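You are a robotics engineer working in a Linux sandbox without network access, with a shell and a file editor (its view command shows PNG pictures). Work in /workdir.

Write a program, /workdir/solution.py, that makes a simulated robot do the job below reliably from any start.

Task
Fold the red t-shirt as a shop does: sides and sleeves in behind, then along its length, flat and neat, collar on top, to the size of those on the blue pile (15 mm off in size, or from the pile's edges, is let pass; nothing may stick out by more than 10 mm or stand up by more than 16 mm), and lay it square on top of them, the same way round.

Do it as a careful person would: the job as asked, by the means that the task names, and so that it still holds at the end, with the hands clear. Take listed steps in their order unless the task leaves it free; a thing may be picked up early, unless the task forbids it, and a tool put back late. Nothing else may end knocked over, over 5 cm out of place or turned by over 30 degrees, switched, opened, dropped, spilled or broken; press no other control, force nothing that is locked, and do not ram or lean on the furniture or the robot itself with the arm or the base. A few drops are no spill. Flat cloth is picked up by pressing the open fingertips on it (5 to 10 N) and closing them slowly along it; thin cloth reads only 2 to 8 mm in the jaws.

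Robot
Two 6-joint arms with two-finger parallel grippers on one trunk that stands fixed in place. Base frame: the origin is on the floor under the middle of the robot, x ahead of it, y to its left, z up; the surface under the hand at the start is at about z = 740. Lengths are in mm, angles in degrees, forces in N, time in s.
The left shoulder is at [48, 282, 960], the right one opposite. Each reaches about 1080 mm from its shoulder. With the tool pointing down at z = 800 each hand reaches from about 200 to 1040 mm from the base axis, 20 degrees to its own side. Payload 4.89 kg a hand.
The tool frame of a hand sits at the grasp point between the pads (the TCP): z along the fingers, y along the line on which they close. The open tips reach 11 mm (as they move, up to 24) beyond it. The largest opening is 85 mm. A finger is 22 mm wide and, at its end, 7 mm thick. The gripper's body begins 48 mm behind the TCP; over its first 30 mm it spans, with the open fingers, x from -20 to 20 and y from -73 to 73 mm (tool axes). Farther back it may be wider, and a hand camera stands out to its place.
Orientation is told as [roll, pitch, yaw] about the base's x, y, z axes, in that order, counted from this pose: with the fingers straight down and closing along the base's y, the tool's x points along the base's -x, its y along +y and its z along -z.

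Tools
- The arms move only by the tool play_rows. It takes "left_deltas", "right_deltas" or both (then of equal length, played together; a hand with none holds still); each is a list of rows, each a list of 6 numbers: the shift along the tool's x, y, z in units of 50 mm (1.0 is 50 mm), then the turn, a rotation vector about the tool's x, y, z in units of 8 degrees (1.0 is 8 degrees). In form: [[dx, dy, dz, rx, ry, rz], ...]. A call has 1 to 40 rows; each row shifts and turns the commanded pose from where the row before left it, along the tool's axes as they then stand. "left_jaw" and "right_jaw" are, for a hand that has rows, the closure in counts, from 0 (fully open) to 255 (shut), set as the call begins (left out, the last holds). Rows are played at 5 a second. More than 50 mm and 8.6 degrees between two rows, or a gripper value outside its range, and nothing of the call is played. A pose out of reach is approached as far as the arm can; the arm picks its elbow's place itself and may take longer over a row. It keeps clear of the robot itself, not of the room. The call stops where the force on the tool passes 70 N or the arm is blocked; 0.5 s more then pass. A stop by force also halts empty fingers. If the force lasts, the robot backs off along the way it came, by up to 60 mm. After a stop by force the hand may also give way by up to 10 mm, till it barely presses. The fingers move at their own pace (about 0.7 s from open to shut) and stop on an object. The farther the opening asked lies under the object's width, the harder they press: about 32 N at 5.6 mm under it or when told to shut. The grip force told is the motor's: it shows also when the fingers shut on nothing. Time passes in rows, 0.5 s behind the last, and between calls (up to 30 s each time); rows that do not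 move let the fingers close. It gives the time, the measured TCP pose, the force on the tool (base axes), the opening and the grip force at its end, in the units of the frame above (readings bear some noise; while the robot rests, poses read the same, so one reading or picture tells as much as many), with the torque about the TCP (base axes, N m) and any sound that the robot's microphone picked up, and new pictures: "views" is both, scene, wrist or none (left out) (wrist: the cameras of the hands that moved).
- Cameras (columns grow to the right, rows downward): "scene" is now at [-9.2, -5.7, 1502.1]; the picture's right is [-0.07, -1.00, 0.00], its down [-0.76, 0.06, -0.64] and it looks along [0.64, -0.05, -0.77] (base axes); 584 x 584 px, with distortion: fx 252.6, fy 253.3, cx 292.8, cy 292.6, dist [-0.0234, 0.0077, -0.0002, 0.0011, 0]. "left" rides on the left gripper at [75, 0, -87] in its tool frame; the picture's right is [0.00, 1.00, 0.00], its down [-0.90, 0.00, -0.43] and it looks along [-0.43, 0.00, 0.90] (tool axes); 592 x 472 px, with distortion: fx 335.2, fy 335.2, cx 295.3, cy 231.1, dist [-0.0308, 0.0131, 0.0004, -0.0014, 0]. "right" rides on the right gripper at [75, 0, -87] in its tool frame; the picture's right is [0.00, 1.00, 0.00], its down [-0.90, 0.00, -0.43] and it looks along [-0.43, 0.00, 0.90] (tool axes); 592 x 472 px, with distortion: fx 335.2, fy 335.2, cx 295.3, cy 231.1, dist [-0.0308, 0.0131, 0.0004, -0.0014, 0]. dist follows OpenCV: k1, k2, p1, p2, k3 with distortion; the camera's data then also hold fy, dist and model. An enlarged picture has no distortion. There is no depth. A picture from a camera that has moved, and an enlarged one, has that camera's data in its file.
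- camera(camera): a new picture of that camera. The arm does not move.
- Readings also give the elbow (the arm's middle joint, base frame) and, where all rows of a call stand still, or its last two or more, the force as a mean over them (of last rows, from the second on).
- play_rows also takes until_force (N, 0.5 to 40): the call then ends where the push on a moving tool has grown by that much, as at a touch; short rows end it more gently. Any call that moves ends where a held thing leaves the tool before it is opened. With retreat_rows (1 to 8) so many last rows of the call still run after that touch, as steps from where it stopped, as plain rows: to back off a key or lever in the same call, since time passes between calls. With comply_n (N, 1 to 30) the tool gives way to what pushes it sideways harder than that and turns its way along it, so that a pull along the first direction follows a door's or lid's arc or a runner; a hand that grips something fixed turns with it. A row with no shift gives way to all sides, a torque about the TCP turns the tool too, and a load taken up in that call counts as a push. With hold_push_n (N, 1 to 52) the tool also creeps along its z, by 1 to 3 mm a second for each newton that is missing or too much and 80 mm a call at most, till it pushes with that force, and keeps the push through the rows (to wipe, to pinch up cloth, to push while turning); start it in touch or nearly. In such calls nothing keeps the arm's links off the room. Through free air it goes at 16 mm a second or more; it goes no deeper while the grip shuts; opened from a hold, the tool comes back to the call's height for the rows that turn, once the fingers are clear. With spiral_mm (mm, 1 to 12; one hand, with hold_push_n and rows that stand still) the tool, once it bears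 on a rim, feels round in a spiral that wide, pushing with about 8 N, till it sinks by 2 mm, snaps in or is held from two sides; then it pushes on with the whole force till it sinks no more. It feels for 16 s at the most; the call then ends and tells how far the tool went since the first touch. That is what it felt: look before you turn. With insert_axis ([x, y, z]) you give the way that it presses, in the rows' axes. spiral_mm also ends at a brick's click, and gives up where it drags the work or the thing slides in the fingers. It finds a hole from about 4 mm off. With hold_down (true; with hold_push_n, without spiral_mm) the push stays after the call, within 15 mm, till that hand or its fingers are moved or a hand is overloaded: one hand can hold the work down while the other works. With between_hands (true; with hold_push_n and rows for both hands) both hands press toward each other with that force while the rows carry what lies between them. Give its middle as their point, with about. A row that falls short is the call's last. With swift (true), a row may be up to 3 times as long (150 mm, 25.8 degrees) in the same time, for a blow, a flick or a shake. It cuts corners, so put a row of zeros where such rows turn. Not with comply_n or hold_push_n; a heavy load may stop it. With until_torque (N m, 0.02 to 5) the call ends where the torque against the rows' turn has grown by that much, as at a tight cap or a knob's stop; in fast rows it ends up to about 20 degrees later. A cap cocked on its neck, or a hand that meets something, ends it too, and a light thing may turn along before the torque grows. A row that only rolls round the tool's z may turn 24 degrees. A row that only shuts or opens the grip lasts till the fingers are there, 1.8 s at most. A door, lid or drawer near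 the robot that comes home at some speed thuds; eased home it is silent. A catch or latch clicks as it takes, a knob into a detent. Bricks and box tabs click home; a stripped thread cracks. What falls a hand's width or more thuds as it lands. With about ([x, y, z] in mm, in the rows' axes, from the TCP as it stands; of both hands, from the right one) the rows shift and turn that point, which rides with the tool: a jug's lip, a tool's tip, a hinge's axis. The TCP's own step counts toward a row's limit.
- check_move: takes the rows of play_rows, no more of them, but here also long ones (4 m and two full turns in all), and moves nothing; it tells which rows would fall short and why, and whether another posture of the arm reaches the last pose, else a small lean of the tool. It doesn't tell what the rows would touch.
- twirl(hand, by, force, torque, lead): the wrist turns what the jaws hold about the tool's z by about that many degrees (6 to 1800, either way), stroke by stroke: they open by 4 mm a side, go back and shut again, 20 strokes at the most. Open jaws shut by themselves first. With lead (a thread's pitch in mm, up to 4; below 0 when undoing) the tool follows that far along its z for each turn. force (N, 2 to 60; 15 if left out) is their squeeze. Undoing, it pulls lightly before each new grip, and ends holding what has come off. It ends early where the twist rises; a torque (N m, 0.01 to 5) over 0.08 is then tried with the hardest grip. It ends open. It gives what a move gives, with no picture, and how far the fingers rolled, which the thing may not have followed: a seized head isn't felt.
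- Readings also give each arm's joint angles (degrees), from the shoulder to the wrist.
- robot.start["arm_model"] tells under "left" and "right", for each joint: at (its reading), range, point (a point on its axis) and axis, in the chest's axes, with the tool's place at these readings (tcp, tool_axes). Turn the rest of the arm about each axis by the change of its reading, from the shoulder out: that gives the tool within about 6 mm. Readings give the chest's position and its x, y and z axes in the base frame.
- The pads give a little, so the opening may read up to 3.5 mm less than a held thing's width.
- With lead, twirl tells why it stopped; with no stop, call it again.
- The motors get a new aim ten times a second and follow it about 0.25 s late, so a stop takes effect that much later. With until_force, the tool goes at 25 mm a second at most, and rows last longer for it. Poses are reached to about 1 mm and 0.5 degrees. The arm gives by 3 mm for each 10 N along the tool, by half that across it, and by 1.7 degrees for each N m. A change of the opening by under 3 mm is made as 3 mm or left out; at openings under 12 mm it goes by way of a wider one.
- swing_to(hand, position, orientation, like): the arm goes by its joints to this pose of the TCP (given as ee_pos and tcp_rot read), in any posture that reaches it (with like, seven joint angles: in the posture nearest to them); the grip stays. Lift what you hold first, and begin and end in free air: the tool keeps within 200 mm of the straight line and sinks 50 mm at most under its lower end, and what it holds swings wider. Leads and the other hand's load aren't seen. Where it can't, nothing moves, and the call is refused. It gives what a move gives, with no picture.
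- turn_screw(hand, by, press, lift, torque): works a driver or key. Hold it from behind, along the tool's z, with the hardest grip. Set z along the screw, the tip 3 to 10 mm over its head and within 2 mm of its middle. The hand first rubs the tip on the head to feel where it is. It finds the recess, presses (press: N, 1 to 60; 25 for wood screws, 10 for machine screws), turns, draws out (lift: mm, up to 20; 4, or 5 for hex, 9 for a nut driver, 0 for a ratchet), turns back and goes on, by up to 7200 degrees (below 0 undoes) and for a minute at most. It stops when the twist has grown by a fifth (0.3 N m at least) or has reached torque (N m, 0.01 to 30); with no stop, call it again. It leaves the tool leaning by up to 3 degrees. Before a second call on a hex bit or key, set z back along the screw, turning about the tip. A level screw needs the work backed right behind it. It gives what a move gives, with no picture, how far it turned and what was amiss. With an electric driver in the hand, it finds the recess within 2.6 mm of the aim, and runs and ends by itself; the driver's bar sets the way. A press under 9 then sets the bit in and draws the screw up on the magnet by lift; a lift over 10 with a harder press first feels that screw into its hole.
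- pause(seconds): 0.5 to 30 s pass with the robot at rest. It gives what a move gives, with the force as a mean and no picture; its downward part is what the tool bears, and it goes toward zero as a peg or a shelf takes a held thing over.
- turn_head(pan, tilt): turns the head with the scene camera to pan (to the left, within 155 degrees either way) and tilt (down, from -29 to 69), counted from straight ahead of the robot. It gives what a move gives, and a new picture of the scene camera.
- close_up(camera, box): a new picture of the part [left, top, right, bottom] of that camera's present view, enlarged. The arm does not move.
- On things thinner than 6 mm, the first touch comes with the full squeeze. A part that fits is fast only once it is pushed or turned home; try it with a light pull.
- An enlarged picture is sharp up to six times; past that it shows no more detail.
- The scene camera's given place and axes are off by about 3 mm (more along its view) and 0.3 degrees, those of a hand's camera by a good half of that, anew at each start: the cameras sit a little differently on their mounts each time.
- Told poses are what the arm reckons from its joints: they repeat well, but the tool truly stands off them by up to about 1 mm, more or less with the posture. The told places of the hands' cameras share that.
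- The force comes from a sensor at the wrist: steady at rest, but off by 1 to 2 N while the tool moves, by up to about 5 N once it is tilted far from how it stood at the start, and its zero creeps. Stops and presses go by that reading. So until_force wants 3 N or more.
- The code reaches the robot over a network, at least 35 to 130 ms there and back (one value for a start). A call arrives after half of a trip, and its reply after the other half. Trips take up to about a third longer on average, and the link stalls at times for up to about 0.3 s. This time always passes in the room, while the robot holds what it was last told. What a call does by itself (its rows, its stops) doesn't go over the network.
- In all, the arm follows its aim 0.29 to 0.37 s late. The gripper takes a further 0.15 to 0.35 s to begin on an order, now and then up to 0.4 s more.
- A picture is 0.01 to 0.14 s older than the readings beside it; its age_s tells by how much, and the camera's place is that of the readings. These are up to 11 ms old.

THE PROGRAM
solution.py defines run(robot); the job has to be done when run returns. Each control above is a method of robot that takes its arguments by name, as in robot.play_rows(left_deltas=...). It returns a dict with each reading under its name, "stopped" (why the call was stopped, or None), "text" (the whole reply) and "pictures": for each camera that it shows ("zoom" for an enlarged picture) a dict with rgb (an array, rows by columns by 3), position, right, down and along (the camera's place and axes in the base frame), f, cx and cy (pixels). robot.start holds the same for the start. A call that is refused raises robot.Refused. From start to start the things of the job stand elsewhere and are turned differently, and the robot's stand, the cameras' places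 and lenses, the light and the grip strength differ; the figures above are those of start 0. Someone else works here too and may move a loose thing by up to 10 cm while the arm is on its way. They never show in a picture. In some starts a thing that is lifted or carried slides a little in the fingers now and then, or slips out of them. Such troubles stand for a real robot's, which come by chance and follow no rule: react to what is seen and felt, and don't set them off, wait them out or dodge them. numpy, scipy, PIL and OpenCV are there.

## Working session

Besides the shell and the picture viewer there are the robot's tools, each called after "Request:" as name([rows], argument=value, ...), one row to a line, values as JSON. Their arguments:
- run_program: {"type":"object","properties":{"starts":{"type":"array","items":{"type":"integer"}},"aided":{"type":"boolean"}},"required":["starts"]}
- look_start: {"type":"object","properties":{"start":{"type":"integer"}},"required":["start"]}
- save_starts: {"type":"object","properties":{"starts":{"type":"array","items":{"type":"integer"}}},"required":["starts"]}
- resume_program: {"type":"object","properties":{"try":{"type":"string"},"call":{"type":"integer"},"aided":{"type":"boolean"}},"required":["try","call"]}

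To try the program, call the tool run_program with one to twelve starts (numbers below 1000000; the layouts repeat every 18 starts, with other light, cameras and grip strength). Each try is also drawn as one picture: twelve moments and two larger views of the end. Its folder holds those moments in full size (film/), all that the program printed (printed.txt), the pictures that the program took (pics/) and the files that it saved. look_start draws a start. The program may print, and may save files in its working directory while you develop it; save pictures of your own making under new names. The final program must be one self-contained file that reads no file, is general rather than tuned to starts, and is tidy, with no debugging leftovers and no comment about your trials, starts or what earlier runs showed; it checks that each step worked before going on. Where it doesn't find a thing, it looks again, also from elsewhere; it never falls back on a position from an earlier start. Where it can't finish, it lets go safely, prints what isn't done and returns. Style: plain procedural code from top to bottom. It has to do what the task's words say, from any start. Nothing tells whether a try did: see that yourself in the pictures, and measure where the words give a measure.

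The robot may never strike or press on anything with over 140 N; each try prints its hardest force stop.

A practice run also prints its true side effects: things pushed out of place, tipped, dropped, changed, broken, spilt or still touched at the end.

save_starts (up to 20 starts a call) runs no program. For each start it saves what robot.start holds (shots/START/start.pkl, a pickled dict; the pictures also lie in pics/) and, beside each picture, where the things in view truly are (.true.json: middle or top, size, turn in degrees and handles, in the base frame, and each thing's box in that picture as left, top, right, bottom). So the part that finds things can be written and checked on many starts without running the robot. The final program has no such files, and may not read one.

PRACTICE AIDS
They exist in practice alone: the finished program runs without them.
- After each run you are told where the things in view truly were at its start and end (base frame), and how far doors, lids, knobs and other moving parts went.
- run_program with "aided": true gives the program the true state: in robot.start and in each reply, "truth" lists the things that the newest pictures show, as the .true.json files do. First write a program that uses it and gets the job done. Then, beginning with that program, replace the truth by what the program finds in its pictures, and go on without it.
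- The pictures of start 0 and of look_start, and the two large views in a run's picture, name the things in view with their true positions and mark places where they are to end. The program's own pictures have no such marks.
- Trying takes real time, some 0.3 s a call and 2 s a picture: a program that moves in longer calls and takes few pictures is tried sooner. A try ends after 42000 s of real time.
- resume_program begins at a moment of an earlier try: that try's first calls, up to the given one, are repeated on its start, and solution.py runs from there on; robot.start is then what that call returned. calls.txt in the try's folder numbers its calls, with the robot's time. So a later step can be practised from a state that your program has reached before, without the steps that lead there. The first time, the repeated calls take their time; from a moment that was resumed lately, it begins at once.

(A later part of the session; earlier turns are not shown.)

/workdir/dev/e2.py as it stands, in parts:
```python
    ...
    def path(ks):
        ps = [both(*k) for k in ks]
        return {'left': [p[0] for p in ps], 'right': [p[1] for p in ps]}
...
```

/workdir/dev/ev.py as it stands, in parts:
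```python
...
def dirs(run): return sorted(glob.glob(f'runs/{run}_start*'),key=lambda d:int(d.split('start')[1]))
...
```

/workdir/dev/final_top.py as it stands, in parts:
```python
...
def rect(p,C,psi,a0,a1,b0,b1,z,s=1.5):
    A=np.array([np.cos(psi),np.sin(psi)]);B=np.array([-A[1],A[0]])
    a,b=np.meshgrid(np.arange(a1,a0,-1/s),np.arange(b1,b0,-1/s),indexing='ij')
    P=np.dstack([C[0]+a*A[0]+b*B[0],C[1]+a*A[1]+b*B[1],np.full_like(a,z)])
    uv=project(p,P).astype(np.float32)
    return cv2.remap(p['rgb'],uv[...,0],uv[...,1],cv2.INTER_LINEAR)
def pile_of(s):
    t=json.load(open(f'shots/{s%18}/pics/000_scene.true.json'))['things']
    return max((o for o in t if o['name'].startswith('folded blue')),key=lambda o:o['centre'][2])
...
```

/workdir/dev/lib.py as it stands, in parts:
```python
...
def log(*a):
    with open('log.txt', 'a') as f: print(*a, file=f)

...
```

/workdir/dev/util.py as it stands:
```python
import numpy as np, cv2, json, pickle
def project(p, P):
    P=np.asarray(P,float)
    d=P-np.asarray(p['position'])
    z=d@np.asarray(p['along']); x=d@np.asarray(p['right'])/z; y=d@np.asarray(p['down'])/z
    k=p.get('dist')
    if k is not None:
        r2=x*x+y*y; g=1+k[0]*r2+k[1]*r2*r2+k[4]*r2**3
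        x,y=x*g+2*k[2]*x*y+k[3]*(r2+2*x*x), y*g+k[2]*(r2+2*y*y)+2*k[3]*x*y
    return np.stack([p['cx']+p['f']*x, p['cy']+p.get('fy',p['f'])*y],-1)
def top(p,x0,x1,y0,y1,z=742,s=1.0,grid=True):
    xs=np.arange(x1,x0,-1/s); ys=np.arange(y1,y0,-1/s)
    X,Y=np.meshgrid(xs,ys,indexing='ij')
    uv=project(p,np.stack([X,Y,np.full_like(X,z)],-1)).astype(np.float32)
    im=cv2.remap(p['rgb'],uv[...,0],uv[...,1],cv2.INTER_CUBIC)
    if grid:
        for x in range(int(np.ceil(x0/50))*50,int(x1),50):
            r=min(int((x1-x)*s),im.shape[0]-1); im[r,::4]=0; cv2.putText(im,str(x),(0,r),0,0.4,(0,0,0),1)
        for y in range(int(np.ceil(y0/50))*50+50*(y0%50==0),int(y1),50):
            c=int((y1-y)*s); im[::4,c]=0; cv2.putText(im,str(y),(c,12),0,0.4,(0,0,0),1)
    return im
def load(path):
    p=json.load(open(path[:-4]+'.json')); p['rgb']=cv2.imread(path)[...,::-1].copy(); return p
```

View /workdir/dev/m1.png

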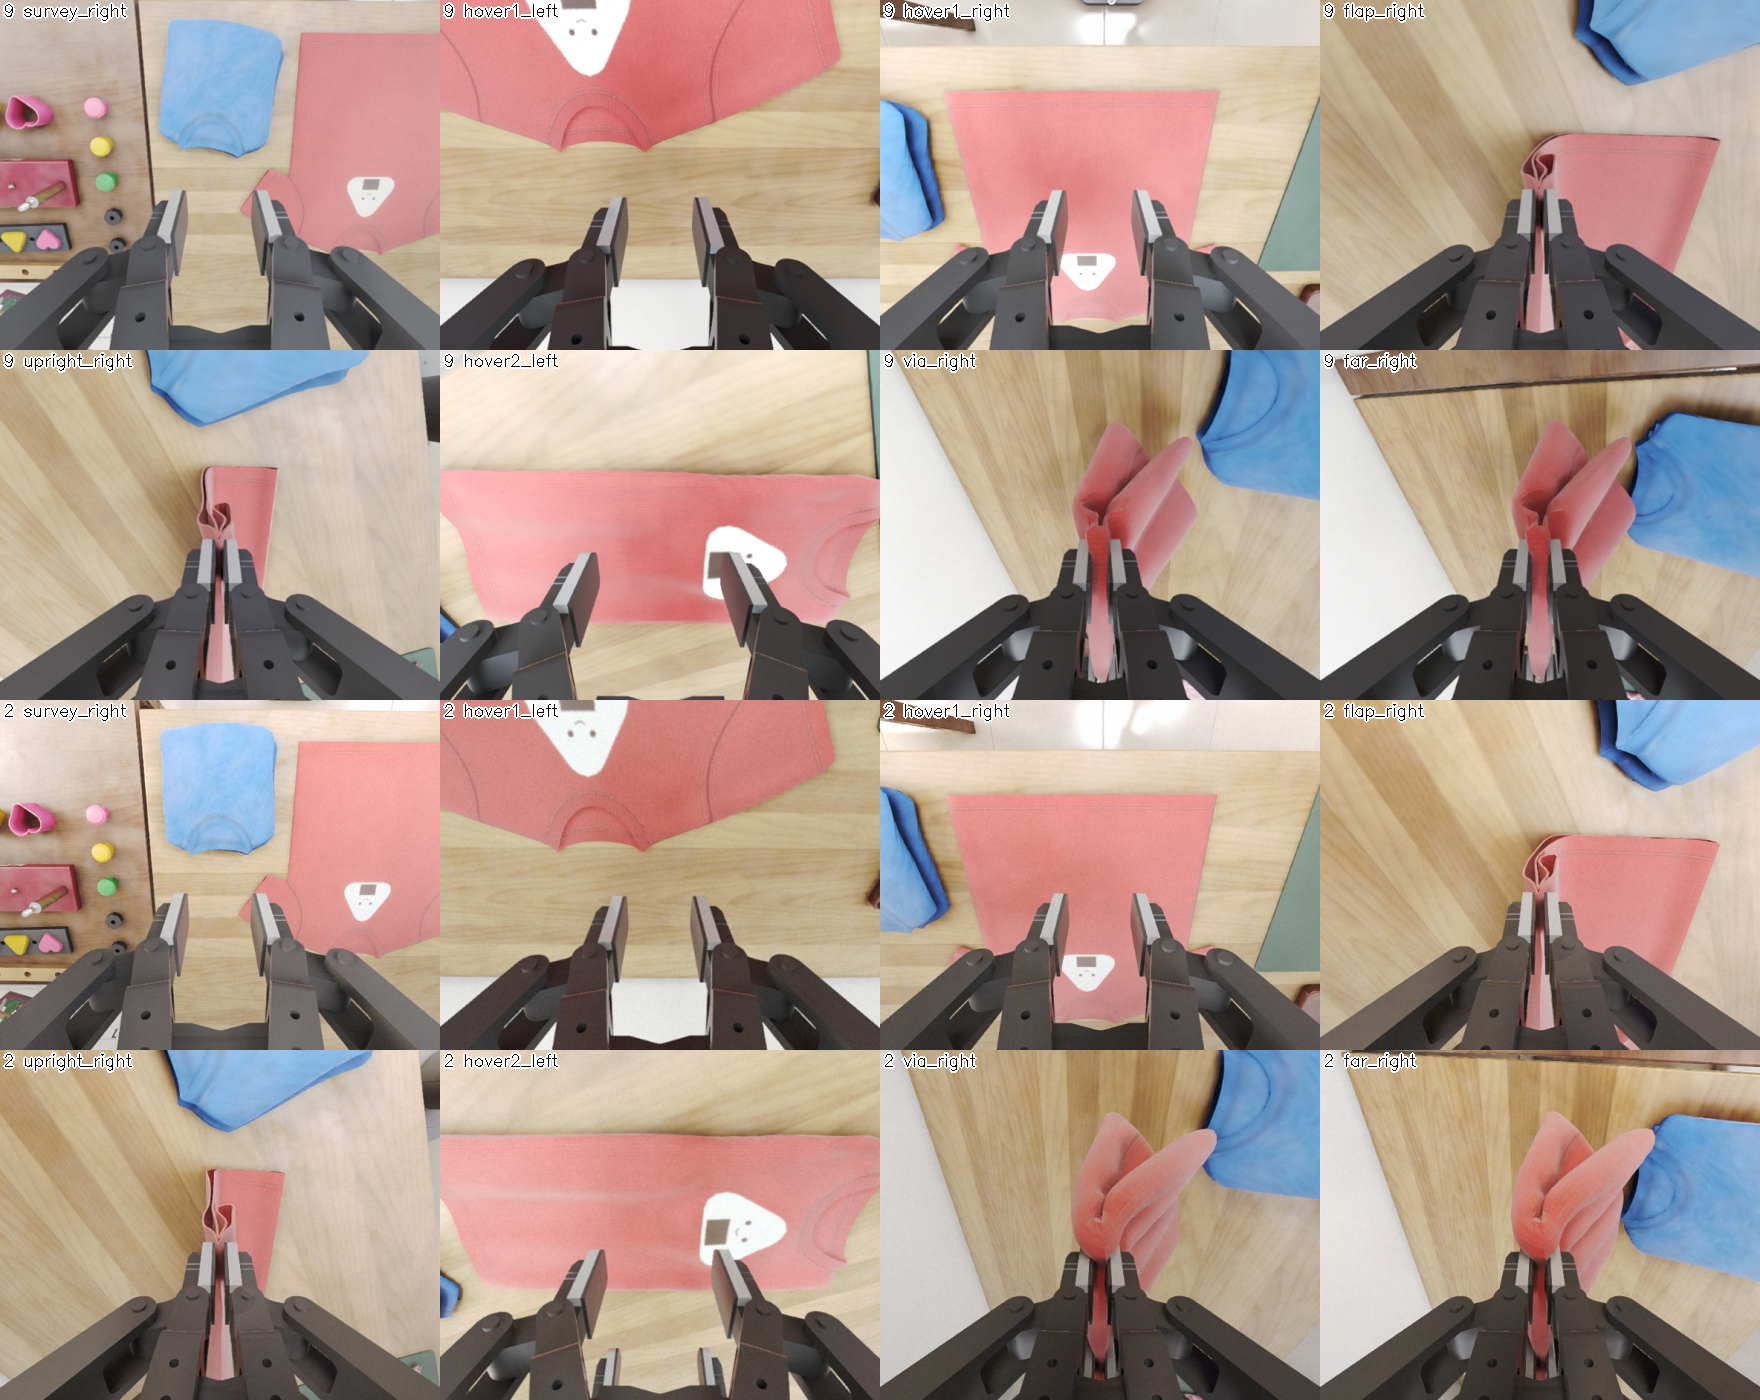

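View /workdir/dev/m0.png

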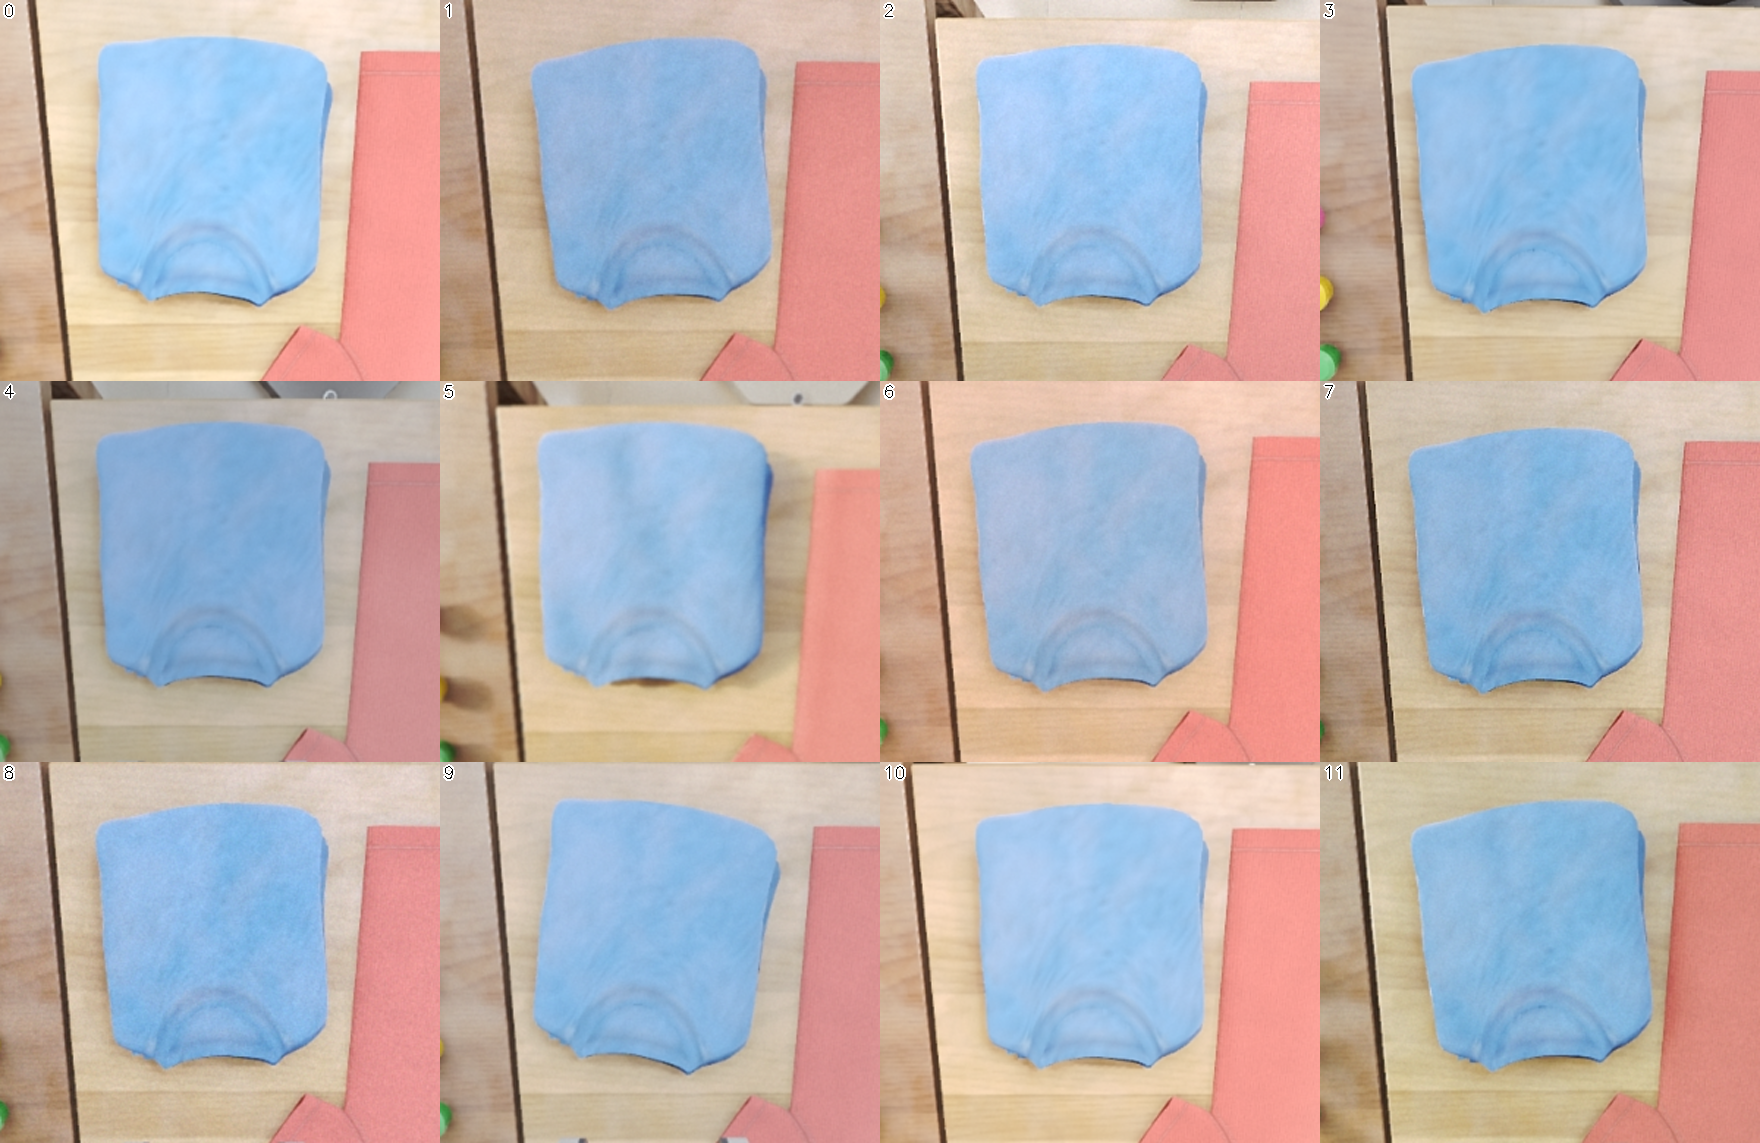

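```bash
cd /workdir; cat > dev/main.py <<'E'
"""Fold the red t-shirt as a shop does and lay it square on the blue pile.

Both hands pinch the shirt on its left fold line and lift it, so that the left side falls in
behind. They trail the right side onto the table and lay the body over it, which leaves a strip,
face up, with both sides behind. They pinch the strip across its middle and lift it, so that the
halves hang back to back, and trail it onto the pile with the collar half on top.

Lengths are in mm and angles in degrees. A heading points from a shirt's hem to its collar.
"""
from collections import namedtuple

import cv2
import numpy as np
from scipy.spatial import cKDTree
from scipy.spatial.transform import Rotation
from scipy.stats import theilslopes

HANDS = ('left', 'right')
UP = np.array([0.0, 0.0, 1.0])
TABLE = 740.0
FINGER_TIP = 24.0                       # the shut tips lie this far beyond the TCP
HAND_CAMERA = np.array([75.0, 0.0, -87.0])
CLEAR_ROWS = 250                        # rows of a hand's picture that its fingers leave free
EMPTY_JAWS = 1.5                        # a smaller opening holds no cloth
ALL_LAYERS = 5.3                        # a smaller opening has missed the side under the strip
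WORK_HEADING = 65.0                     # the strip lies across the robot, in reach of both hands
TOLERANCE = 15.0
ATTEMPTS = 3

EXTRA_DRAG = 40
ARC = ((0, 166), (35, 150), (105, 90), (155, 30), (176, 11))
INSET = 25
TOE_IN = 15
SPAN = 62
WIPE = False

Box = namedtuple('Box', 'centre heading length width points')
reading = {}                            # the robot's latest reply


class Trouble(Exception):
    """A step did not work."""


# ---------------------------------------------------------------- geometry

def frame(heading):
    """The level unit vectors along a heading and to the left of it."""
    c, s = np.cos(np.radians(heading)), np.sin(np.radians(heading))
    return np.array([c, s, 0.0]), np.array([-s, c, 0.0])


def in_frame(points, origin, heading):
    """How far points lie along a heading and to the left of it, counted from origin."""
    along, left = frame(heading)
    return (points - origin) @ along, (points - origin) @ left


def tool_axes(roll, pitch, yaw):
    return Rotation.from_euler('xyz', [roll, pitch, yaw], degrees=True).as_matrix() @ np.diag([-1, 1, -1])


def tip_pose(tip, yaw, *leans):
    """The pose that has the finger tips at tip. Each lean is (toward where, by what angle)."""
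    axes = tool_axes(0, 0, yaw)
    for toward, angle in leans:
        axes = Rotation.from_rotvec(np.cross(UP, toward) * np.radians(angle)).as_matrix() @ axes
    return tip - FINGER_TIP * axes[:, 2], axes


def view_pose(spot, height):
    """The pose in which the free part of a hand's picture looks straight down on spot."""
    axes = tip_pose(spot, 0, (frame(0)[0], 8))[1]
    return spot + UP * height - axes @ HAND_CAMERA, axes


def in_line(middle, heading, gap, lean=0):
    """Poses of both hands on a lengthwise line, closing across it; the left is at the collar."""
    along, left = frame(heading)
    return [tip_pose(middle + side * along * gap / 2, heading, (left, lean)) for side in (1, -1)]


def abreast(middle, heading, gap, lean=0, toe_in=0):
    """Poses of both hands on a crosswise line, closing across it, with their cameras outward."""
    along, left = frame(heading)
    return [tip_pose(middle + side * left * gap / 2, heading - 90 * side, (side * left, toe_in), (-along, lean))
            for side in (1, -1)]


# ---------------------------------------------------------------- seeing

def ground(picture, pixels, z):
    """The points at height z that these pixels show."""
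    lens = np.array([[picture['f'], 0, picture['cx']], [0, picture.get('fy', picture['f']), picture['cy']], [0, 0, 1]])
    bend = np.asarray(picture.get('dist', np.zeros(5)), float)
    flat = cv2.undistortPoints(np.asarray(pixels, float).reshape(-1, 1, 2), lens, bend)[:, 0]
    rays = picture['along'] + np.outer(flat[:, 0], picture['right']) + np.outer(flat[:, 1], picture['down'])
    return picture['position'] + rays * (z - picture['position'][2]) / np.minimum(rays[:, 2:], -1e-3)


def tint(rgb, colour):
    """How red or blue each pixel is, whatever its brightness."""
    red, green, blue = np.log(cv2.GaussianBlur(rgb.astype(np.float32), (0, 0), 1) + 8).transpose(2, 0, 1)
    if colour == 'red':
        return red + blue - 2 * green - 2 * np.maximum(blue - red - 0.2, 0)
    return (blue - red) * 0.6


def largest_patch(mask):
    """The largest connected part of a mask, with its holes filled."""
    mask = cv2.morphologyEx(mask.astype(np.uint8), cv2.MORPH_OPEN, np.ones((3, 3), np.uint8))
    contours = cv2.findContours(mask, cv2.RETR_EXTERNAL, cv2.CHAIN_APPROX_NONE)[0]
    patch = np.zeros_like(mask)
    if contours:
        cv2.drawContours(patch, [max(contours, key=cv2.contourArea)], 0, 1, cv2.FILLED)
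    return patch


def grown(mask, pixels):
    return cv2.dilate(mask.astype(np.uint8), np.ones((2 * pixels + 1,) * 2, np.uint8)) > 0


def outline(picture, colour, z, clear):
    """Points at height z on the edge of the largest red or blue patch in a picture's clear part."""
    index = tint(picture['rgb'], colour)
    if clear.sum() < 100:
        return np.zeros((0, 3))
    patch = largest_patch(clear & (index > min(0.17, np.percentile(index[clear], 15) + 0.35) + 0.1 * (colour == 'blue')))
    around = clear & grown(patch, 12) & ~grown(patch, 4)
    if not around.any():
        return np.zeros((0, 3))
    level = (np.median(index[patch > 0]) + np.median(index[around])) / 2
    patch = largest_patch(clear & (index > level))
    rim = (patch > 0) & grown(patch == 0, 1) & ~grown(~clear, 3)
    if not rim.any():
        return np.zeros((0, 3))
    return ground(picture, np.argwhere(rim)[:, ::-1], z)


def hand_outline(hand, colour, z):
    """The outline in a hand's latest picture, short of its fingers and of red cloth before blue."""
    picture = reading['pictures'][hand]
    clear = np.zeros(picture['rgb'].shape[:2], bool)
    clear[1:CLEAR_ROWS, 1:-1] = True
    if colour == 'blue':
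        clear &= ~grown(largest_patch(tint(picture['rgb'], 'red') > 0.17), 2)
    return outline(picture, colour, z, clear)


def shirt_outline(z):
    return np.vstack([hand_outline(hand, 'red', z) for hand in HANDS])


def scene_outline(colour, z):
    """The outline in the latest scene picture, on the part of the table that the hands reach."""
    picture = reading['pictures']['scene']
    size = picture['rgb'].shape[:2]
    x, y, _ = ground(picture, np.argwhere(np.ones(size))[:, ::-1], z).T
    return outline(picture, colour, z, ((x > 290) & (x < 1050) & (y > -600) & (y < 520)).reshape(size))


def mirror_heading(points):
    """The heading, within a quarter turn of straight ahead, about which an outline is symmetric."""
    tree, errors = cKDTree(points), {}
    for heading in range(-60, 61, 2):
        left = frame(heading)[1]
        across = points @ left
        across -= (across.min() + across.max()) / 2
        errors[heading] = tree.query(points - 2 * np.outer(across, left))[0].mean()
    return min(errors, key=errors.get)


def fit_box(points, heading, straight):
    """Measure an outline whose sides run straight between these two fractions of its length."""
    if len(points) < 50:
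        return None
    for _ in range(3):
        along, left = frame(heading)
        u, v = points @ along, points @ left
        near, far = np.percentile(u, 1), u.max()
        part = (u - near) / (far - near)
        band = (part > straight[0]) & (part < straight[1])
        if band.sum() < 20:
            return None
        low, high = np.percentile(v[band], [2, 98])
        sides = [band & (v > high - (high - low) / 5), band & (v < low + (high - low) / 5)]
        if min(np.ptp(u[side]) for side in sides) < 30:
            return None
        slopes = [theilslopes(v[side][::2], u[side][::2])[0] for side in sides]
        edges = [np.median(v[side] - np.mean(slopes) * (u[side] - (near + far) / 2)) for side in sides]
        centre = along * (near + far) / 2 + left * np.mean(edges) + UP * TABLE
        heading += np.degrees(np.arctan(np.mean(slopes)))
    return Box(centre, heading, far - near, edges[0] - edges[1], points)
E
cat > dev/t3.py <<'E'
import sys,glob,json,pickle; sys.path.insert(0,'dev')
from util import *
from final_top import pile_of
from ev import truth,dirs
g={}; exec(open('dev/main.py').read(),g); globals().update({k:v for k,v in g.items() if k[0]!='_'})
def ld(f):
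    p=load(f); return {k:(np.array(v) if isinstance(v,list) else v) for k,v in p.items()}
def tr(s):
    t=[o for o in json.load(open(f'shots/{s%18}/pics/000_scene.true.json'))['things'] if o['name'].startswith('red t')][0]
    o=pile_of(s)
    return np.array([t['own_corners'][0][0]+197.5,t['neck'][1],740]),np.array([*o['centre'][:2],740]),o['yaw']+90
def show(b,C,h): return 'None' if b is None else '%5.1f %5.1f %5.1f L%5.1f W%5.1f'%(*in_frame(b.centre,C,h),b.heading-h,b.length,b.width)
if __name__=='__main__':
  for f in sorted(glob.glob('shots/*/start.pkl'),key=lambda f:int(f.split('/')[1])):
    s=int(f.split('/')[1]); reading.update(pickle.load(open(f,'rb'))); C,P,psi=tr(s)
    r=scene_outline('red',742); b=scene_outline('blue',765)
    print(s,'shirt',show(fit_box(r,mirror_heading(r),(.05,.5)),C,0),'| pile',show(fit_box(b,0,(.15,.75)),P,psi),mirror_heading(b)-psi)
  for d in dirs('005'):
    s=int(d.split('start')[1]); C,P,psi=tr(s)
    reading['pictures']={h:ld(f'{d}/my_hover1_{h}.png') for h in HANDS}
    sh=fit_box(shirt_outline(743),0,(.02,.5))
    u,v=in_frame(sh.points,C,0)
    reading['pictures']={h:ld(f'{d}/my_survey_{h}.png') for h in HANDS}
    b=hand_outline('right','blue',772)
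    print(s,'shirt',show(sh,C,0),'sh %.1f reach %.1f'%(u[abs(v-90)<3].max()+197.5,v.max()),'| pile',show(fit_box(b,0,(.25,.8)),P,psi),mirror_heading(b)-psi)
E
python3 dev/t3.py
```

```text
0 shirt  -1.7   5.6   1.0 L389.6 W292.7 | pile  -1.2   8.1   0.3 L193.9 W178.0 2.0
1 shirt  12.3   1.8   0.2 L394.6 W298.5 | pile   8.6   0.2  -1.2 L199.1 W179.8 0.0
2 shirt -10.7   2.9  -0.1 L386.5 W293.8 | pile -10.2   8.7   0.0 L197.7 W178.7 0.0
3 shirt  -7.5   4.9   0.8 L383.4 W292.2 | pile  -3.0   7.8   1.4 L192.2 W180.3 2.0
4 shirt   9.6   1.5   0.2 L394.3 W297.5 | pile   6.9   2.4  -0.7 L199.1 W178.7 -1.0
5 shirt   3.4   4.2   0.7 L394.4 W298.5 | pile   0.8   4.4   0.5 L199.0 W179.3 0.0
6 shirt   4.3   1.1  -0.2 L396.4 W297.6 | pile   1.5   2.2   0.7 L198.3 W181.0 0.0
7 shirt   5.6  -3.0  -0.3 L393.4 W296.9 | pile  -0.4  -1.1  -1.2 L199.9 W178.3 -1.0
8 shirt   6.0  -4.6  -0.5 L397.2 W299.0 | pile   3.5  -3.3  -0.5 L201.2 W182.7 0.0
9 shirt   4.0  -5.1   0.9 L394.1 W297.3 | pile   6.1  -5.8  -1.2 L202.2 W180.2 0.0
10 shirt  -1.8   0.1   0.2 L390.1 W296.3 | pile  -2.9   3.2   0.2 L196.7 W179.3 0.0
11 shirt   1.6   7.4   0.5 L394.3 W298.5 | pile  -1.6   9.0  -0.7 L198.4 W178.1 -1.0
12 shirt   3.8   3.6   0.1 L393.6 W293.5 | pile  -0.4   4.6   0.3 L197.6 W182.5 0.0
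13 shirt   8.0   5.7   0.1 L397.8 W298.7 | pile   5.6   5.6   0.1 L198.4 W180.8 0.0
14 shirt   8.3   6.3   0.4 L392.7 W295.0 | pile   6.6   9.1  -0.3 L199.2 W176.2 -1.0
15 shirt   7.4   1.2  -0.2 L392.6 W295.7 | pile   4.7   5.0  -0.0 L198.9 W176.0 0.0
16 shirt   4.5   5.9   0.2 L394.7 W296.9 | pile   2.2   6.8  -0.1 L196.2 W177.3 1.0
17 shirt  -3.9   5.0   0.2 L389.2 W295.9 | pile  -5.8   7.7  -0.7 L199.5 W176.3 0.0
0 shirt  -1.0  -1.6  -0.1 L399.5 W298.7 sh 375.5 reach 237.1 | pile  -4.1  -1.9  -0.4 L192.0 W168.2 0.0
1 shirt   0.0   1.7   0.0 L398.2 W298.3 sh 375.2 reach 235.9 | pile  -1.8  -0.0  -0.4 L191.6 W168.4 0.0
2 shirt   1.2  -0.7  -0.1 L398.6 W293.0 sh 376.3 reach 236.2 | pile -18.7  32.7   9.7 L 79.4 W 84.4 20.0
3 shirt   2.5  -0.2  -0.1 L396.8 W299.3 sh 376.9 reach 238.0 | pile   1.9  -1.4  -0.3 L191.8 W167.3 0.0
4 shirt   0.1  -0.1  -0.1 L397.4 W297.7 sh 375.0 reach 235.9 | pile  -1.4  -1.2   0.1 L190.4 W167.1 -1.0
5 shirt   0.3   0.7   0.1 L397.1 W299.6 sh 375.7 reach 239.4 | pile   2.2  35.9   3.2 L179.2 W 89.6 12.0
6 shirt   1.7   0.7   0.1 L398.2 W299.4 sh 376.6 reach 239.3 | pile -29.1  36.2 -10.3 L117.5 W 76.5 14.0
7 shirt   0.7  -1.7  -0.1 L395.4 W294.9 sh 374.3 reach 235.6 | pile   1.1  -2.4  -1.2 L189.4 W166.4 -1.0
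8 shirt   0.3   0.2  -0.2 L395.7 W293.6 sh 374.0 reach 235.3 | pile  -0.0  -0.6  -1.1 L190.0 W166.2 -2.0
9 shirt   0.5  -0.4  -0.1 L401.8 W296.1 sh 377.6 reach 239.8 | pile  -2.6  -2.3  -0.1 L190.5 W166.4 0.0
10 shirt   0.4   1.3  -0.1 L396.9 W295.9 sh 375.7 reach 235.6 | pile  -2.0  -0.5  -0.4 L189.7 W166.3 0.0
11 shirt  -0.7   1.7  -0.2 L397.4 W296.2 sh 373.6 reach 237.9 | pile  -1.7   1.7  -0.9 L191.0 W167.2 -1.0
```

```bash
cd /workdir; cat > dev/t4.py <<'E'
from t3 import *
ims=[]
for d in dirs('005'):
    s=int(d.split('start')[1]); C,P,psi=tr(s)
    p=ld(f'{d}/my_survey_right.png'); reading['pictures']={'right':p}
    b=hand_outline('right','blue',772)
    idx=tint(p['rgb'],'blue'); red=tint(p['rgb'],'red')
    print(s,'blue in %.2f out %.2f | red idx on blue %.2f wood %.2f red %.2f'%(idx[110,295],idx[110,392],red[110,295],red[110,392],red[110,450]),p['rgb'][110,295],p['rgb'][110,392],p['rgb'][110,450])
    S=1.6
    im=rect(p,P,np.radians(psi),-125,125,-125,125,772,S)
    u,v=in_frame(b,P,psi)
    for a,c in zip(u,v):
        if abs(a)<124 and abs(c)<124: im[int((125-a)*S),int((125-c)*S)]=(255,0,0)
    cv2.rectangle(im,(int((125-90)*S),int((125-99.5)*S)),(int((125+90)*S),int((125+99.5)*S)),(0,0,0),1); ims.append(im)
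cv2.imwrite('dev/t.png',np.vstack([np.hstack(ims[i:i+4]) for i in range(0,12,4)])[...,::-1])
E
sed -i 's/^from final_top import pile_of/from final_top import pile_of,rect/' dev/t3.py; python3 dev/t4.py
```

```text
0 blue in 0.29 out -0.33 | red idx on blue -0.70 wood 0.41 red 0.40 [153 210 255] [226 132 123] [252 161 154]
1 blue in 0.28 out -0.31 | red idx on blue -0.59 wood 0.43 red 0.39 [134 176 219] [218 132 128] [229 149 143]
2 blue in 0.30 out -0.09 | red idx on blue -0.68 wood -0.00 red 0.36 [143 195 241] [225 210 195] [249 168 163]
3 blue in 0.34 out -0.09 | red idx on blue -0.90 wood -0.02 red 0.40 [125 184 228] [220 206 189] [229 147 144]
4 blue in 0.32 out -0.05 | red idx on blue -0.75 wood 0.00 red 0.36 [122 170 214] [191 183 175] [201 139 139]
5 blue in 0.26 out -0.14 | red idx on blue -0.56 wood -0.05 red 0.31 [137 181 219] [192 174 149] [235 156 143]
6 blue in 0.22 out -0.16 | red idx on blue -0.36 wood 0.05 red 0.40 [146 181 215] [229 192 173] [254 158 148]
7 blue in 0.31 out -0.16 | red idx on blue -0.77 wood 0.08 red 0.38 [125 178 219] [215 184 167] [230 151 147]
8 blue in 0.35 out -0.08 | red idx on blue -0.87 wood 0.02 red 0.40 [121 177 226] [216 203 192] [231 155 152]
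9 blue in 0.31 out -0.07 | red idx on blue -0.75 wood 0.01 red 0.39 [131 185 228] [211 197 186] [219 146 146]
10 blue in 0.26 out -0.31 | red idx on blue -0.53 wood 0.41 red 0.38 [152 197 238] [241 148 140] [249 160 151]
11 blue in 0.34 out -0.40 | red idx on blue -0.90 wood 0.45 red 0.34 [121 179 221] [193 103  92] [217 139 127]
```

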